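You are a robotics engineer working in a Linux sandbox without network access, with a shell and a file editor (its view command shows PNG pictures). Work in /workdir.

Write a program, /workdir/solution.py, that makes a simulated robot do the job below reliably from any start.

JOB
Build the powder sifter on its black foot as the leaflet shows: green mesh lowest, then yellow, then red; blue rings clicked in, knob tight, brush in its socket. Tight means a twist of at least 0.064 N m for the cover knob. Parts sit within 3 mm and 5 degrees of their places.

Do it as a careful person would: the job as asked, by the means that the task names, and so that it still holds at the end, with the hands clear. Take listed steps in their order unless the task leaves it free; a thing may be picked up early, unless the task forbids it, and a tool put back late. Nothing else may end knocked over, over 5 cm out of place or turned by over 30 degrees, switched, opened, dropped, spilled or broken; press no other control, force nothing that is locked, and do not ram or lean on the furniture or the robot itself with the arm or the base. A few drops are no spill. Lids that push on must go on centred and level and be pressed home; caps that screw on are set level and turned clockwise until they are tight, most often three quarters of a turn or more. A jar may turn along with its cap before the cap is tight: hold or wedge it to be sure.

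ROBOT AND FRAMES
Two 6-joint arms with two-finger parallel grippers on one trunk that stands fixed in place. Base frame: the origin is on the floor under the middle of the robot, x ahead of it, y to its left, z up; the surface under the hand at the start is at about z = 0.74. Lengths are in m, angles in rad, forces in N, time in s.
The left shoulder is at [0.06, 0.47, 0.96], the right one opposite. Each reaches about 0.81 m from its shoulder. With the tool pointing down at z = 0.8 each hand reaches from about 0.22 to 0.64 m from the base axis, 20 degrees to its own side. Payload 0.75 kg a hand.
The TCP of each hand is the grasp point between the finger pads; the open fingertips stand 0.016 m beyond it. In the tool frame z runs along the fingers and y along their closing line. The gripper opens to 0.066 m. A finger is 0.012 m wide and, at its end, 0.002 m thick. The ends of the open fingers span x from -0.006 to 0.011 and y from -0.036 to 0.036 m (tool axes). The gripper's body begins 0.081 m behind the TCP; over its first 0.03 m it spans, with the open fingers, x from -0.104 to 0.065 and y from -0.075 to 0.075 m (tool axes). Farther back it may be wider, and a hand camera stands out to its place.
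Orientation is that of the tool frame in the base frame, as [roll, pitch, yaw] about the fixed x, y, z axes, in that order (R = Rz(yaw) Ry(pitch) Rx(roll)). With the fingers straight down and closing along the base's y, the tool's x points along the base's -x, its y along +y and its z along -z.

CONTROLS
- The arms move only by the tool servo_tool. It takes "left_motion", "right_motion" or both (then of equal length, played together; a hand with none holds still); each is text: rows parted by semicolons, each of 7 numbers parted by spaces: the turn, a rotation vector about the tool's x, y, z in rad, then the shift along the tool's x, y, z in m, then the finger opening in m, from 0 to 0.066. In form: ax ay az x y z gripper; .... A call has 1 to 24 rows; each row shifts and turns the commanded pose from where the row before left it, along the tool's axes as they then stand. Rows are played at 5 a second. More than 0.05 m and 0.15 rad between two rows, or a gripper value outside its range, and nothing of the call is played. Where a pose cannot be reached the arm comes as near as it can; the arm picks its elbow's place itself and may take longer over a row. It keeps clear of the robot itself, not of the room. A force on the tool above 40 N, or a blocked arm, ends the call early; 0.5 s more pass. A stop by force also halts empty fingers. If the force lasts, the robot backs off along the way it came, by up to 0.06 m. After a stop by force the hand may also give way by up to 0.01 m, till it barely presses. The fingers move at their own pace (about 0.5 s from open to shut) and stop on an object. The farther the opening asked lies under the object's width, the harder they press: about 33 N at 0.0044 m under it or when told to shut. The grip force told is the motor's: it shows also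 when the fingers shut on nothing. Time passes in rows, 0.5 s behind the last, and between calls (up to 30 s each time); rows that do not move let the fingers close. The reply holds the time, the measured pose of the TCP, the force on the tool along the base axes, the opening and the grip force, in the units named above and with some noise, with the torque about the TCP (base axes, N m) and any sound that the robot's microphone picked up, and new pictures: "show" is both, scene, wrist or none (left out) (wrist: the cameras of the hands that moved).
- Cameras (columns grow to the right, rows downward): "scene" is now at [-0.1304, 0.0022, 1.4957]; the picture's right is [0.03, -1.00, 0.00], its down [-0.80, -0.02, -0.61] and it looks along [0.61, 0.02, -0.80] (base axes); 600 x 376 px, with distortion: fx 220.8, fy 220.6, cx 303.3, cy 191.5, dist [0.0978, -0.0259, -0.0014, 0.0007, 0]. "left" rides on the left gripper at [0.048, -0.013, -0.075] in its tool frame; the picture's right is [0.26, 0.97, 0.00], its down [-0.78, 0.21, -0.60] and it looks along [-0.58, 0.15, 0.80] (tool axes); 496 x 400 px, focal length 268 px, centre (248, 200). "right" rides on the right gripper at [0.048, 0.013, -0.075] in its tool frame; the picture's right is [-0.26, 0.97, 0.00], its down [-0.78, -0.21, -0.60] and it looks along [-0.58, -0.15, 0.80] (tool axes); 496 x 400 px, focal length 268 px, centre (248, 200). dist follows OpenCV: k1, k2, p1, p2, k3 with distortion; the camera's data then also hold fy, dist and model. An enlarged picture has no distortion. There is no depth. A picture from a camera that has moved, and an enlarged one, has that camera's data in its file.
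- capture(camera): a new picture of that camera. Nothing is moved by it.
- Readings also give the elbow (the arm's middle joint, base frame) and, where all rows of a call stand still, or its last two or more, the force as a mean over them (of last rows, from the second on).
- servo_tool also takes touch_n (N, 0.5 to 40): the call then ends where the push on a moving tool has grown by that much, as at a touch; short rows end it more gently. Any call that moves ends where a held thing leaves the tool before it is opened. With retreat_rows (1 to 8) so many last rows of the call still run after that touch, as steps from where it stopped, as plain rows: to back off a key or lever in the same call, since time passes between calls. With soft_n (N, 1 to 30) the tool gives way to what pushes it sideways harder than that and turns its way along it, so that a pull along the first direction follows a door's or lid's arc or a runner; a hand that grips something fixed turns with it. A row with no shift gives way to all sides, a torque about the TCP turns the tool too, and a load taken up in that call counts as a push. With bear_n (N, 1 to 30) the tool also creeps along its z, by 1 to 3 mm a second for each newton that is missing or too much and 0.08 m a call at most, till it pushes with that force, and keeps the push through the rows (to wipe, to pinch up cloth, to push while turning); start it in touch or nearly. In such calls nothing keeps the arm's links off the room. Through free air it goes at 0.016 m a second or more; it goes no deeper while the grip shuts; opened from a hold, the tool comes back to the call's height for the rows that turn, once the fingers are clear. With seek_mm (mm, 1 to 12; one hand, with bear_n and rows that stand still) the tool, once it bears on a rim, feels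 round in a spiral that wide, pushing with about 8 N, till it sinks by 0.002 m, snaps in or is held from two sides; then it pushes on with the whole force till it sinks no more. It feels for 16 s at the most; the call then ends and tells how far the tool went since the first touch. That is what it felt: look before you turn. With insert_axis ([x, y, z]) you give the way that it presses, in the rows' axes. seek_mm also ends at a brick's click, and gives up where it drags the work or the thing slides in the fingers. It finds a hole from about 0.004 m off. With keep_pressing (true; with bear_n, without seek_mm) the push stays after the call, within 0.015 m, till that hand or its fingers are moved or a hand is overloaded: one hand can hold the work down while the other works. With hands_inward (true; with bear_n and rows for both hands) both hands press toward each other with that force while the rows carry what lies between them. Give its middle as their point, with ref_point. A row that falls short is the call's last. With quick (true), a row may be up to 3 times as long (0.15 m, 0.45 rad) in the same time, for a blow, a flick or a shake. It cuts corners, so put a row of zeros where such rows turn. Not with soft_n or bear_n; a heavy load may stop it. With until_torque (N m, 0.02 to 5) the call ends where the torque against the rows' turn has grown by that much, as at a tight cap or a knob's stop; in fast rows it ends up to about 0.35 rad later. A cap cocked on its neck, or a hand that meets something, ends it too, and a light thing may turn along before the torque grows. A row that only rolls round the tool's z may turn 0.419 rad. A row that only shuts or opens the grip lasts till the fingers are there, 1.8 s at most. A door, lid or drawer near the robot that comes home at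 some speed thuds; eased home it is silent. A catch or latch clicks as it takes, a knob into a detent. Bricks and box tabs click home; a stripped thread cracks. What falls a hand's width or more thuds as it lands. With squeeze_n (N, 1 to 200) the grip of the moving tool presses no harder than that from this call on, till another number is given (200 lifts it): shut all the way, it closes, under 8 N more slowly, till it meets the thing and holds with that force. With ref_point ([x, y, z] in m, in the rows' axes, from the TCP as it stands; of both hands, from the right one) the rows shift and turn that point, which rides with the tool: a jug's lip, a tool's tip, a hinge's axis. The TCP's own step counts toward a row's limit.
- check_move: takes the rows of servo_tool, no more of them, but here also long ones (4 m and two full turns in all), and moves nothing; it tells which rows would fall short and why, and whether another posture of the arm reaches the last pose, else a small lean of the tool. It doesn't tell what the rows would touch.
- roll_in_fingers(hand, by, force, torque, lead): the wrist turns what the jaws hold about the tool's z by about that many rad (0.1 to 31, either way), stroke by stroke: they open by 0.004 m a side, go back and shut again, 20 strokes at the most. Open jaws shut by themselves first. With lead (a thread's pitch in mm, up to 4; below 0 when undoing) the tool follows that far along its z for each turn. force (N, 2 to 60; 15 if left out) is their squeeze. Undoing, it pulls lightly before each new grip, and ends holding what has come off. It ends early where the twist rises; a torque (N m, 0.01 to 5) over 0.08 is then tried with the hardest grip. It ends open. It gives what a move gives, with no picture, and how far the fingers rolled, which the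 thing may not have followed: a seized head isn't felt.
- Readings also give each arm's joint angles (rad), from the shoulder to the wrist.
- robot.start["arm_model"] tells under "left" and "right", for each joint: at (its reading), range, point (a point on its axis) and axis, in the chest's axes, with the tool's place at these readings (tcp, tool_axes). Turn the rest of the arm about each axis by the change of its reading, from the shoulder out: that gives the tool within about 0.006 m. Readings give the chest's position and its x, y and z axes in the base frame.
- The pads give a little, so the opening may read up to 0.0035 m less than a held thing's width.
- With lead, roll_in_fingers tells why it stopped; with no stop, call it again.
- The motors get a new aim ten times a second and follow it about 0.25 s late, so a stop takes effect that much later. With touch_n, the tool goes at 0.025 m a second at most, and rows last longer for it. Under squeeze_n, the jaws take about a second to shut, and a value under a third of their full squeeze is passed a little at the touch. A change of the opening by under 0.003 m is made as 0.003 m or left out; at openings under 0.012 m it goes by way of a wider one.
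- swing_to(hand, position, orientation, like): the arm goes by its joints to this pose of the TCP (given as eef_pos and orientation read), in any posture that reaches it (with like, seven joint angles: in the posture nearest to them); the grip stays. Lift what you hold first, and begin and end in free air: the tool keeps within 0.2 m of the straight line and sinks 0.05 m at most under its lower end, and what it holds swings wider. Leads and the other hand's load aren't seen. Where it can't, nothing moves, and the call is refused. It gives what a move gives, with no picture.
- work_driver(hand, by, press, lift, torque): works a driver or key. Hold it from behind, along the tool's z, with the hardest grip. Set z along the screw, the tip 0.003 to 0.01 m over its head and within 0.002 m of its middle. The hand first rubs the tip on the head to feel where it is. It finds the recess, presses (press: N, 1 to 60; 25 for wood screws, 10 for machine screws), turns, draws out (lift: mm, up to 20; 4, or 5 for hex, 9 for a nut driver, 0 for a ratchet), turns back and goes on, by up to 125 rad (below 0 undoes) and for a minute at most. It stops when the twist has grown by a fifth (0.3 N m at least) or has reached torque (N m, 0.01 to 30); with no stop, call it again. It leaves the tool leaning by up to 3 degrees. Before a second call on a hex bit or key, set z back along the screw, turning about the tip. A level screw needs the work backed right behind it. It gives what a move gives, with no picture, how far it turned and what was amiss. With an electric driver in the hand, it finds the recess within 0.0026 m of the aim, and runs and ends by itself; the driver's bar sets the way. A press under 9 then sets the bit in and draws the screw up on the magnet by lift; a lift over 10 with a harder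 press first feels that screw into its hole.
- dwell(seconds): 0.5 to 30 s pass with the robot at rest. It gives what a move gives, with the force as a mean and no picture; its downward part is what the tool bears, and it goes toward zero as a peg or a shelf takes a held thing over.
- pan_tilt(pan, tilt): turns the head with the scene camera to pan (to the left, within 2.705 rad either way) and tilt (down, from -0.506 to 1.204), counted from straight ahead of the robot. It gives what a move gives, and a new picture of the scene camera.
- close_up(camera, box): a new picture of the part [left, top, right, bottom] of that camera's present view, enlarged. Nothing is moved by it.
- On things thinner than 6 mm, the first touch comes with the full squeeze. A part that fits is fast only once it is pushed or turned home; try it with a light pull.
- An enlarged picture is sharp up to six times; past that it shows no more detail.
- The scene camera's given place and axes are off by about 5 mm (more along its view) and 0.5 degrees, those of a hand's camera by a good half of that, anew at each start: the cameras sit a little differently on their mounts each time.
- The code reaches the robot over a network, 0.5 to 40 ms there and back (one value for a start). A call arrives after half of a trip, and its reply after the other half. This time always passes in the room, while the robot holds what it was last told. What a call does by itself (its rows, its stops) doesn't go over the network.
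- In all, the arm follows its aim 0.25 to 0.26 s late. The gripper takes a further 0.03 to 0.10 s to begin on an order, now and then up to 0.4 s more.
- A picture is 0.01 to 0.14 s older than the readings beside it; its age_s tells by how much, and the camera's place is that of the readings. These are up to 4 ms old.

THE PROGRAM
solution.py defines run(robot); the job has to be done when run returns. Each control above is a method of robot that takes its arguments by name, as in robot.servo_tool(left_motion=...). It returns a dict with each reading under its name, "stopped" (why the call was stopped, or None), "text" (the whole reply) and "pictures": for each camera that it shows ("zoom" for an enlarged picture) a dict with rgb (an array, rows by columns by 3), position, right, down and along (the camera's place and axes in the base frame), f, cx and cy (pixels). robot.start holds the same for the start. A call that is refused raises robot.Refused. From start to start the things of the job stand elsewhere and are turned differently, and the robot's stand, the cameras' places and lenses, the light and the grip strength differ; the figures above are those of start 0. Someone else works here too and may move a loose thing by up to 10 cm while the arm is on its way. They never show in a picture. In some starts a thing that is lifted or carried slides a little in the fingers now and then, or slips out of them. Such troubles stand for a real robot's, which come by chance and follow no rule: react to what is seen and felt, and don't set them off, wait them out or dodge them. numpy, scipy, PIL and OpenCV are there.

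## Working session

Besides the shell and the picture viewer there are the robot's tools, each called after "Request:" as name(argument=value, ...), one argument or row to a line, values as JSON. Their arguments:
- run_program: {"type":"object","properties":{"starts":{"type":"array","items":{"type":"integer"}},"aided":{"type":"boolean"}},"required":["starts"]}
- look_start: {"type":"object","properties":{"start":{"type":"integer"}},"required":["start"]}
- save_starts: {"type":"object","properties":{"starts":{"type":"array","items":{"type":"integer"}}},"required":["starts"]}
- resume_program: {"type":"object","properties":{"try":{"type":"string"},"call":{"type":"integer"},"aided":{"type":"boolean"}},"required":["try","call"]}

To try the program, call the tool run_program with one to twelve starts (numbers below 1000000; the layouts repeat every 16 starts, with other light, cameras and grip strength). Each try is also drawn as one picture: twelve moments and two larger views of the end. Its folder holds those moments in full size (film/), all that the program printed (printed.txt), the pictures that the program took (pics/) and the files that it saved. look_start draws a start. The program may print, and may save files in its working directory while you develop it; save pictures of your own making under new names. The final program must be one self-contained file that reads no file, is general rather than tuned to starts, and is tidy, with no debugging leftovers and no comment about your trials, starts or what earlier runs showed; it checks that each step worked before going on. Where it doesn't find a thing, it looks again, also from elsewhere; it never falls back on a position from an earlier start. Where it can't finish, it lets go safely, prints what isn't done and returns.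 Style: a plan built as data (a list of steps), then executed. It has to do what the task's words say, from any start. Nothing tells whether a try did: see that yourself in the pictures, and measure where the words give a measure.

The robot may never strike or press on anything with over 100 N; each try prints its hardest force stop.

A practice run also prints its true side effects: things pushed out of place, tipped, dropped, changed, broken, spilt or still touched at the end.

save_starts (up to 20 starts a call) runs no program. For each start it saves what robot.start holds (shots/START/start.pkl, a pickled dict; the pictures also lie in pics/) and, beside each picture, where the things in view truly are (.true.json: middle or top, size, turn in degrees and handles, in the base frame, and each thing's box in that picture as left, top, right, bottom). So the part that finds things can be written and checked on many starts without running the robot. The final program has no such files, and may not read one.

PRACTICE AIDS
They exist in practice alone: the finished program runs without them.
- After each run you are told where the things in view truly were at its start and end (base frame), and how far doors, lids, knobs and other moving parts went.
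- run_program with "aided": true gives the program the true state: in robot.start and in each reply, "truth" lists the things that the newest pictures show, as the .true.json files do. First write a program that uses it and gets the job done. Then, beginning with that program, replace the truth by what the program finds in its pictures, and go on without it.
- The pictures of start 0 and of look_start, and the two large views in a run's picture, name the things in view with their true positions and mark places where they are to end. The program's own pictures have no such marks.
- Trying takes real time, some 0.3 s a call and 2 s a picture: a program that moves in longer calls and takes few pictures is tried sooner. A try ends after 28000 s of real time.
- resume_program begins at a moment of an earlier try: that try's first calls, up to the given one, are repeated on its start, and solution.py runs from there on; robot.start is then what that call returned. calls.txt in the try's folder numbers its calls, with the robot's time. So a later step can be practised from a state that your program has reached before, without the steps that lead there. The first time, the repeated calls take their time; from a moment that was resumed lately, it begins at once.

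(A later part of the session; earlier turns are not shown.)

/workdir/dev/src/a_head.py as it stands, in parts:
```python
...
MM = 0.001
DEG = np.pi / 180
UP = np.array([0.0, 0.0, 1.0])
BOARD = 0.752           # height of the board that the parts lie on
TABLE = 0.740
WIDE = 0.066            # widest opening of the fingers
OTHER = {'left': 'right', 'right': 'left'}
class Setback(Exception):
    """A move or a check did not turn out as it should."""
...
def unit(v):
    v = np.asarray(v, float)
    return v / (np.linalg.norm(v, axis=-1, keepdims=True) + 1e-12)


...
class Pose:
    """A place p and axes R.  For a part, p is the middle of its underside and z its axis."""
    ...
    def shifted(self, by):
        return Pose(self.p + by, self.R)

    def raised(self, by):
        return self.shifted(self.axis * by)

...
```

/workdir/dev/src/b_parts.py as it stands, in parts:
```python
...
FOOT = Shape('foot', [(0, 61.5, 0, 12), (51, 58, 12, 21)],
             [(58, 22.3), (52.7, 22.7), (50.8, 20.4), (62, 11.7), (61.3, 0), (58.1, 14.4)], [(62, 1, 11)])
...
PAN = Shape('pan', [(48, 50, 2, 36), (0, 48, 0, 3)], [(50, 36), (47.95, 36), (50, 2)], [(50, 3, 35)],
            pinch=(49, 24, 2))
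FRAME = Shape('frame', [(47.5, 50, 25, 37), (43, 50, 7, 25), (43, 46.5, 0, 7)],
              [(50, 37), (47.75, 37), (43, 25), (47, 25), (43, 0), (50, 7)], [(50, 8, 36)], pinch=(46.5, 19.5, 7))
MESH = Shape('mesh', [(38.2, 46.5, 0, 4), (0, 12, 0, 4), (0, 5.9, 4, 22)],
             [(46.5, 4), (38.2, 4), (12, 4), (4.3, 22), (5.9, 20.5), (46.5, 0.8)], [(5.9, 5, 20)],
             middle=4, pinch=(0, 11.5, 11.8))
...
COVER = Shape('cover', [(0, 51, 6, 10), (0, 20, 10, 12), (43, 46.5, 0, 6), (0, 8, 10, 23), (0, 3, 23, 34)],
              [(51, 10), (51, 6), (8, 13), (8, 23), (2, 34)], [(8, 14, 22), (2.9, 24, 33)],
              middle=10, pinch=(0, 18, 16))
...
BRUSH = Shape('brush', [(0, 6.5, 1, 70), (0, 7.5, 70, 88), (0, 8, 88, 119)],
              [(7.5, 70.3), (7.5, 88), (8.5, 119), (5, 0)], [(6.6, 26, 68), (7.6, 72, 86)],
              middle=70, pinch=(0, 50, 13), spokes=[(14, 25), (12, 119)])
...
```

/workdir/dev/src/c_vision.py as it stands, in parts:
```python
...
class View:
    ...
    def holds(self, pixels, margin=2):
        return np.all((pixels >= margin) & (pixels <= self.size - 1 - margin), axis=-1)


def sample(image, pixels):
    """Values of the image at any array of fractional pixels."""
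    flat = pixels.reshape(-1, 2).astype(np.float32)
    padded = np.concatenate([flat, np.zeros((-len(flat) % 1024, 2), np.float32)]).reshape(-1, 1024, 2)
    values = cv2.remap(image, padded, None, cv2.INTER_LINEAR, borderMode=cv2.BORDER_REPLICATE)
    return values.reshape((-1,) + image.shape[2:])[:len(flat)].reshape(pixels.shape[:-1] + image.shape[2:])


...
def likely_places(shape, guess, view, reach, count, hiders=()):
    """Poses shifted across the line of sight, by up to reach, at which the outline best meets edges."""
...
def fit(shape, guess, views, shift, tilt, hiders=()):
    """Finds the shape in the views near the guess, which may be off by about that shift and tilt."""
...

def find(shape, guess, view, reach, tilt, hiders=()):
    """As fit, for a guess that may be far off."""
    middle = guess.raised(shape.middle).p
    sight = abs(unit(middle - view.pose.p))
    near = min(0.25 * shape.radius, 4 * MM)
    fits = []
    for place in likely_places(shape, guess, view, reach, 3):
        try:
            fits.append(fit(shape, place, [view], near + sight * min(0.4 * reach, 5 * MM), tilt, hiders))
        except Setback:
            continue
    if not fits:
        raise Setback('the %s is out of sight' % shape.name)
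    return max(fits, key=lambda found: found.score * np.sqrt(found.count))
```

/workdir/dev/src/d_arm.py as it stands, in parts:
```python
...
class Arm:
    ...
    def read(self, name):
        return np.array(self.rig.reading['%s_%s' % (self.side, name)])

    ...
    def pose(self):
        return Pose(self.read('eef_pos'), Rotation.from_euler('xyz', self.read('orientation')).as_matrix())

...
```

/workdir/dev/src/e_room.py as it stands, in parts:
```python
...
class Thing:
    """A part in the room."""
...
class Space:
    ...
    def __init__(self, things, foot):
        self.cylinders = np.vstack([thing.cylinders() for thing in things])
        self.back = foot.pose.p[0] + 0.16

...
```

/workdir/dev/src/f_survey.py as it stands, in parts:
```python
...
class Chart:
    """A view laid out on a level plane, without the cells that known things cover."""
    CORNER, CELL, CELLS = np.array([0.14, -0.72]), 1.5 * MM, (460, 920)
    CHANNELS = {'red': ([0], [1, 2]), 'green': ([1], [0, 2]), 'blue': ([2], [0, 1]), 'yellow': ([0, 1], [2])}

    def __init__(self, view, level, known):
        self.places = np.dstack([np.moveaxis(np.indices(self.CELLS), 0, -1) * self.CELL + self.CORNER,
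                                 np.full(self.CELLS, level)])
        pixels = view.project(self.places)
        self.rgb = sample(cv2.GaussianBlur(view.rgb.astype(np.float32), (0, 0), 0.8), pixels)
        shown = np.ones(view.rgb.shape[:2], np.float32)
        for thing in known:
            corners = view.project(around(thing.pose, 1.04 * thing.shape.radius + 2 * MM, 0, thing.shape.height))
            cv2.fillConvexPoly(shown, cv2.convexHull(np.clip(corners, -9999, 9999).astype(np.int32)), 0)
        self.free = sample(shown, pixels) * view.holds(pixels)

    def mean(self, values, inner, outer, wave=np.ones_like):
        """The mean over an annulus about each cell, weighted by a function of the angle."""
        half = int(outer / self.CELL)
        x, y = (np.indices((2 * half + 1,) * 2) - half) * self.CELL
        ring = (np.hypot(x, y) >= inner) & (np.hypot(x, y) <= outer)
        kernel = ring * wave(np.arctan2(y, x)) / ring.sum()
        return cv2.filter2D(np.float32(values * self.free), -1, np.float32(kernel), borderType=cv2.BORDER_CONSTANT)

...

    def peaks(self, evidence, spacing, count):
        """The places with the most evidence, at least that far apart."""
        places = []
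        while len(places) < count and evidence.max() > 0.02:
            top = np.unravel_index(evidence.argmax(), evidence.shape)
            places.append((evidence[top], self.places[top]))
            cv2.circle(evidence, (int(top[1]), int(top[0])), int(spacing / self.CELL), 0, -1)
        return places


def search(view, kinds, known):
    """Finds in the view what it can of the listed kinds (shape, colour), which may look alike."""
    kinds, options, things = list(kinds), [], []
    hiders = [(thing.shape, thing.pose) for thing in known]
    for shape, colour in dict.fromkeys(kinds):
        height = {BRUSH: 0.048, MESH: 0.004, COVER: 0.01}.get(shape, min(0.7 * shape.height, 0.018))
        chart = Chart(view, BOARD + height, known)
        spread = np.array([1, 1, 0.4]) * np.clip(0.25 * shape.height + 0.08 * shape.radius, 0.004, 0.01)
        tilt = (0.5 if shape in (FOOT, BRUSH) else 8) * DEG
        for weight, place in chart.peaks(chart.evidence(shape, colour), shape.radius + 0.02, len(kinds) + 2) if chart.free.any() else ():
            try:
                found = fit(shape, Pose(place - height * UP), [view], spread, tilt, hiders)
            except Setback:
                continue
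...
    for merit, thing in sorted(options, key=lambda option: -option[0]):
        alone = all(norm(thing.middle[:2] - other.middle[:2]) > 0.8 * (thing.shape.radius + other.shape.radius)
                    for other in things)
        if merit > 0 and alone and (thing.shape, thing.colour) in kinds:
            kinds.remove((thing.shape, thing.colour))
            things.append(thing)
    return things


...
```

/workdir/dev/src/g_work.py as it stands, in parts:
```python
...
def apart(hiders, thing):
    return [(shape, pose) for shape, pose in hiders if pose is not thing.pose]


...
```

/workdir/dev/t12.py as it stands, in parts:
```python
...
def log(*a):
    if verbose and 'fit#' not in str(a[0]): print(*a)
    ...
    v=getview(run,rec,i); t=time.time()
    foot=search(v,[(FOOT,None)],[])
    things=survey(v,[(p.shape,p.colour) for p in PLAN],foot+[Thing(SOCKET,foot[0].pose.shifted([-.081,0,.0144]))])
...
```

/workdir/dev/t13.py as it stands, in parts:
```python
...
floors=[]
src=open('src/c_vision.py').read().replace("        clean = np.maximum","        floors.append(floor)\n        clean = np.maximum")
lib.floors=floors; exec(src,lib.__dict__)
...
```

```bash
cd /workdir/dev; python - <<'E'
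p='src/f_survey.py'; s=open(p).read()
a=s.index("def search("); b=s.index("    for merit, thing in sorted")
s=s[:a]+'''def search(view, kinds, known):
    """Finds in the view what it can of the listed kinds (shape, colour), which may look alike."""
    kinds, options, things = list(kinds), [], []
    hiders = [(thing.shape, thing.pose) for thing in known]
    for shape, colour in dict.fromkeys(kinds):
        height = {BRUSH: 0.048, MESH: 0.004, COVER: 0.01}.get(shape, min(0.7 * shape.height, 0.018))
        chart = Chart(view, BOARD + height, known)
        spread = np.array([1, 1, 0.5]) * np.clip(0.25 * shape.height + 0.08 * shape.radius, 0.004, 0.01)
        tilt = (0.5 if shape in (FOOT, BRUSH) else 9) * DEG
        count = kinds.count((shape, colour)) if colour else len(kinds) + (2 if shape.radius > 0.03 else 5)
        for weight, place in chart.peaks(shape, colour, count):
            guesses = [Pose(place - height * UP)]
            if shape in (FRAME, PAN):
                guesses += likely_places(shape, guesses[0], view, 0.025, 1)
            for found in fits_from(guesses, shape, view, spread, tilt, hiders):
                log('   option', shape.name, '%.2f' % weight, place[:2], found.pose.p, '%.0f deg %.2f n %d' % (found.pose.tilt / DEG, found.score, found.count))  #DBG
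                options.append((weight * (found.score - 0.33) * found.count, Thing(shape, found.pose, colour)))
'''+s[b:]
s=s.replace('''    def peaks(self, evidence, spacing, count):
        """The places with the most evidence, at least that far apart."""
        places = []
''','''    def peaks(self, shape, colour, count):
        """The most evident places of such a part, each with its evidence."""
        if self.free.mean() < 0.01:
            return []
        evidence, places = self.evidence(shape, colour), []
''').replace("int(spacing / self.CELL)","int((shape.radius + 0.02) / self.CELL)")
s=s.replace('''        self.free = sample(shown, pixels) * view.holds(pixels)
''','''        self.free = sample(shown, pixels) * view.holds(pixels)
        if known:
            offsets = self.places - known[0].pose.p
            self.free[(offsets[..., 0] > LEAFLET) & (abs(offsets[..., 1]) < 0.25)] = 0
''').replace("without the cells that known things cover.","without the leaflet and what the known things, the foot first, cover.")
open(p,'w').write(s)
p='src/c_vision.py'; s=open(p).read()
a=s.index("def find(")
s=s[:a]+'''def fits_from(guesses, shape, view, shift, tilt, hiders):
    """The fits from those of the guesses that the view shows."""
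    fits = []
    for guess in guesses:
        try:
            fits.append(fit(shape, guess, [view], shift, tilt, hiders))
        except Setback:
            continue
    return fits


def find(shape, guess, view, reach, tilt, hiders=()):
    """As fit, for a guess that may be far off."""
    sight = abs(unit(guess.raised(shape.middle).p - view.pose.p))
    shift = min(0.25 * shape.radius, 4 * MM) + sight * min(0.4 * reach, 5 * MM)
    fits = fits_from(likely_places(shape, guess, view, reach, 3), shape, view, shift, tilt, hiders)
    if not fits:
        raise Setback('the %s is out of sight' % shape.name)
    return max(fits, key=lambda found: found.score * np.sqrt(found.count))
'''
open(p,'w').write(s)
p='src/a_head.py'; s=open(p).read()
s=s.replace("WIDE = 0.066 ","LEAFLET = 0.16          # how far behind the foot's middle the leaflet stands\nWIDE = 0.066 ")
open(p,'w').write(s)
p='src/e_room.py'; s=open(p).read()
s=s.replace("foot.pose.p[0] + 0.16","foot.pose.p[0] + LEAFLET")
open(p,'w').write(s)
s=open('t12.py').read()
s=s.replace("foot=search(v,[(FOOT,None)],[])","foot=search(v,[(FOOT,None)],[]); ray=foot[0].pose.p-v.pose.p; sh=ray*(BOARD-foot[0].pose.p[2])/ray[2]; v.pose=v.pose.shifted(sh); foot[0].pose=foot[0].pose.shifted(sh)")
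open('t12.py','w').write(s)
E
python t12.py 016_start{0,1,2,3,4,5}
```

```text
016_start0 4.6s 16 foot [ 0.5043 -0.1235  0.752 ] bias [ 14. -14.  -0.] ['sweeper d[ 7. -2.  6.] tilt 1/28']
016_start1 4.5s 16 foot [ 0.5217 -0.0164  0.752 ] bias [-17.  -7.  -1.] ['brush d[-10.  -3.   6.] tilt 0/0']
016_start2 4.7s 16 foot [ 0.5387 -0.0258  0.752 ] bias [ -2. -16.   0.] ['sweeper d[2. 1. 3.] tilt 13/24', 'brush d[-5. -2.  5.] tilt 0/0']
016_start3 4.6s 16 foot [ 0.5177 -0.013   0.752 ] bias [-21.  -3.  -0.] ['brush d[-2. -3.  6.] tilt 0/0']
016_start4 4.6s 16 foot [ 0.558  -0.0021  0.752 ] bias [18.  7. -1.] ['sweeper d[-2.  8.  2.] tilt 8/18', 'brush d[-6.  0.  5.] tilt 0/0']
016_start5 4.4s 16 foot [ 0.528  -0.1096  0.752 ] bias [-11.   0.  -1.] ['brush d[-7. -1.  6.] tilt 0/0']
```

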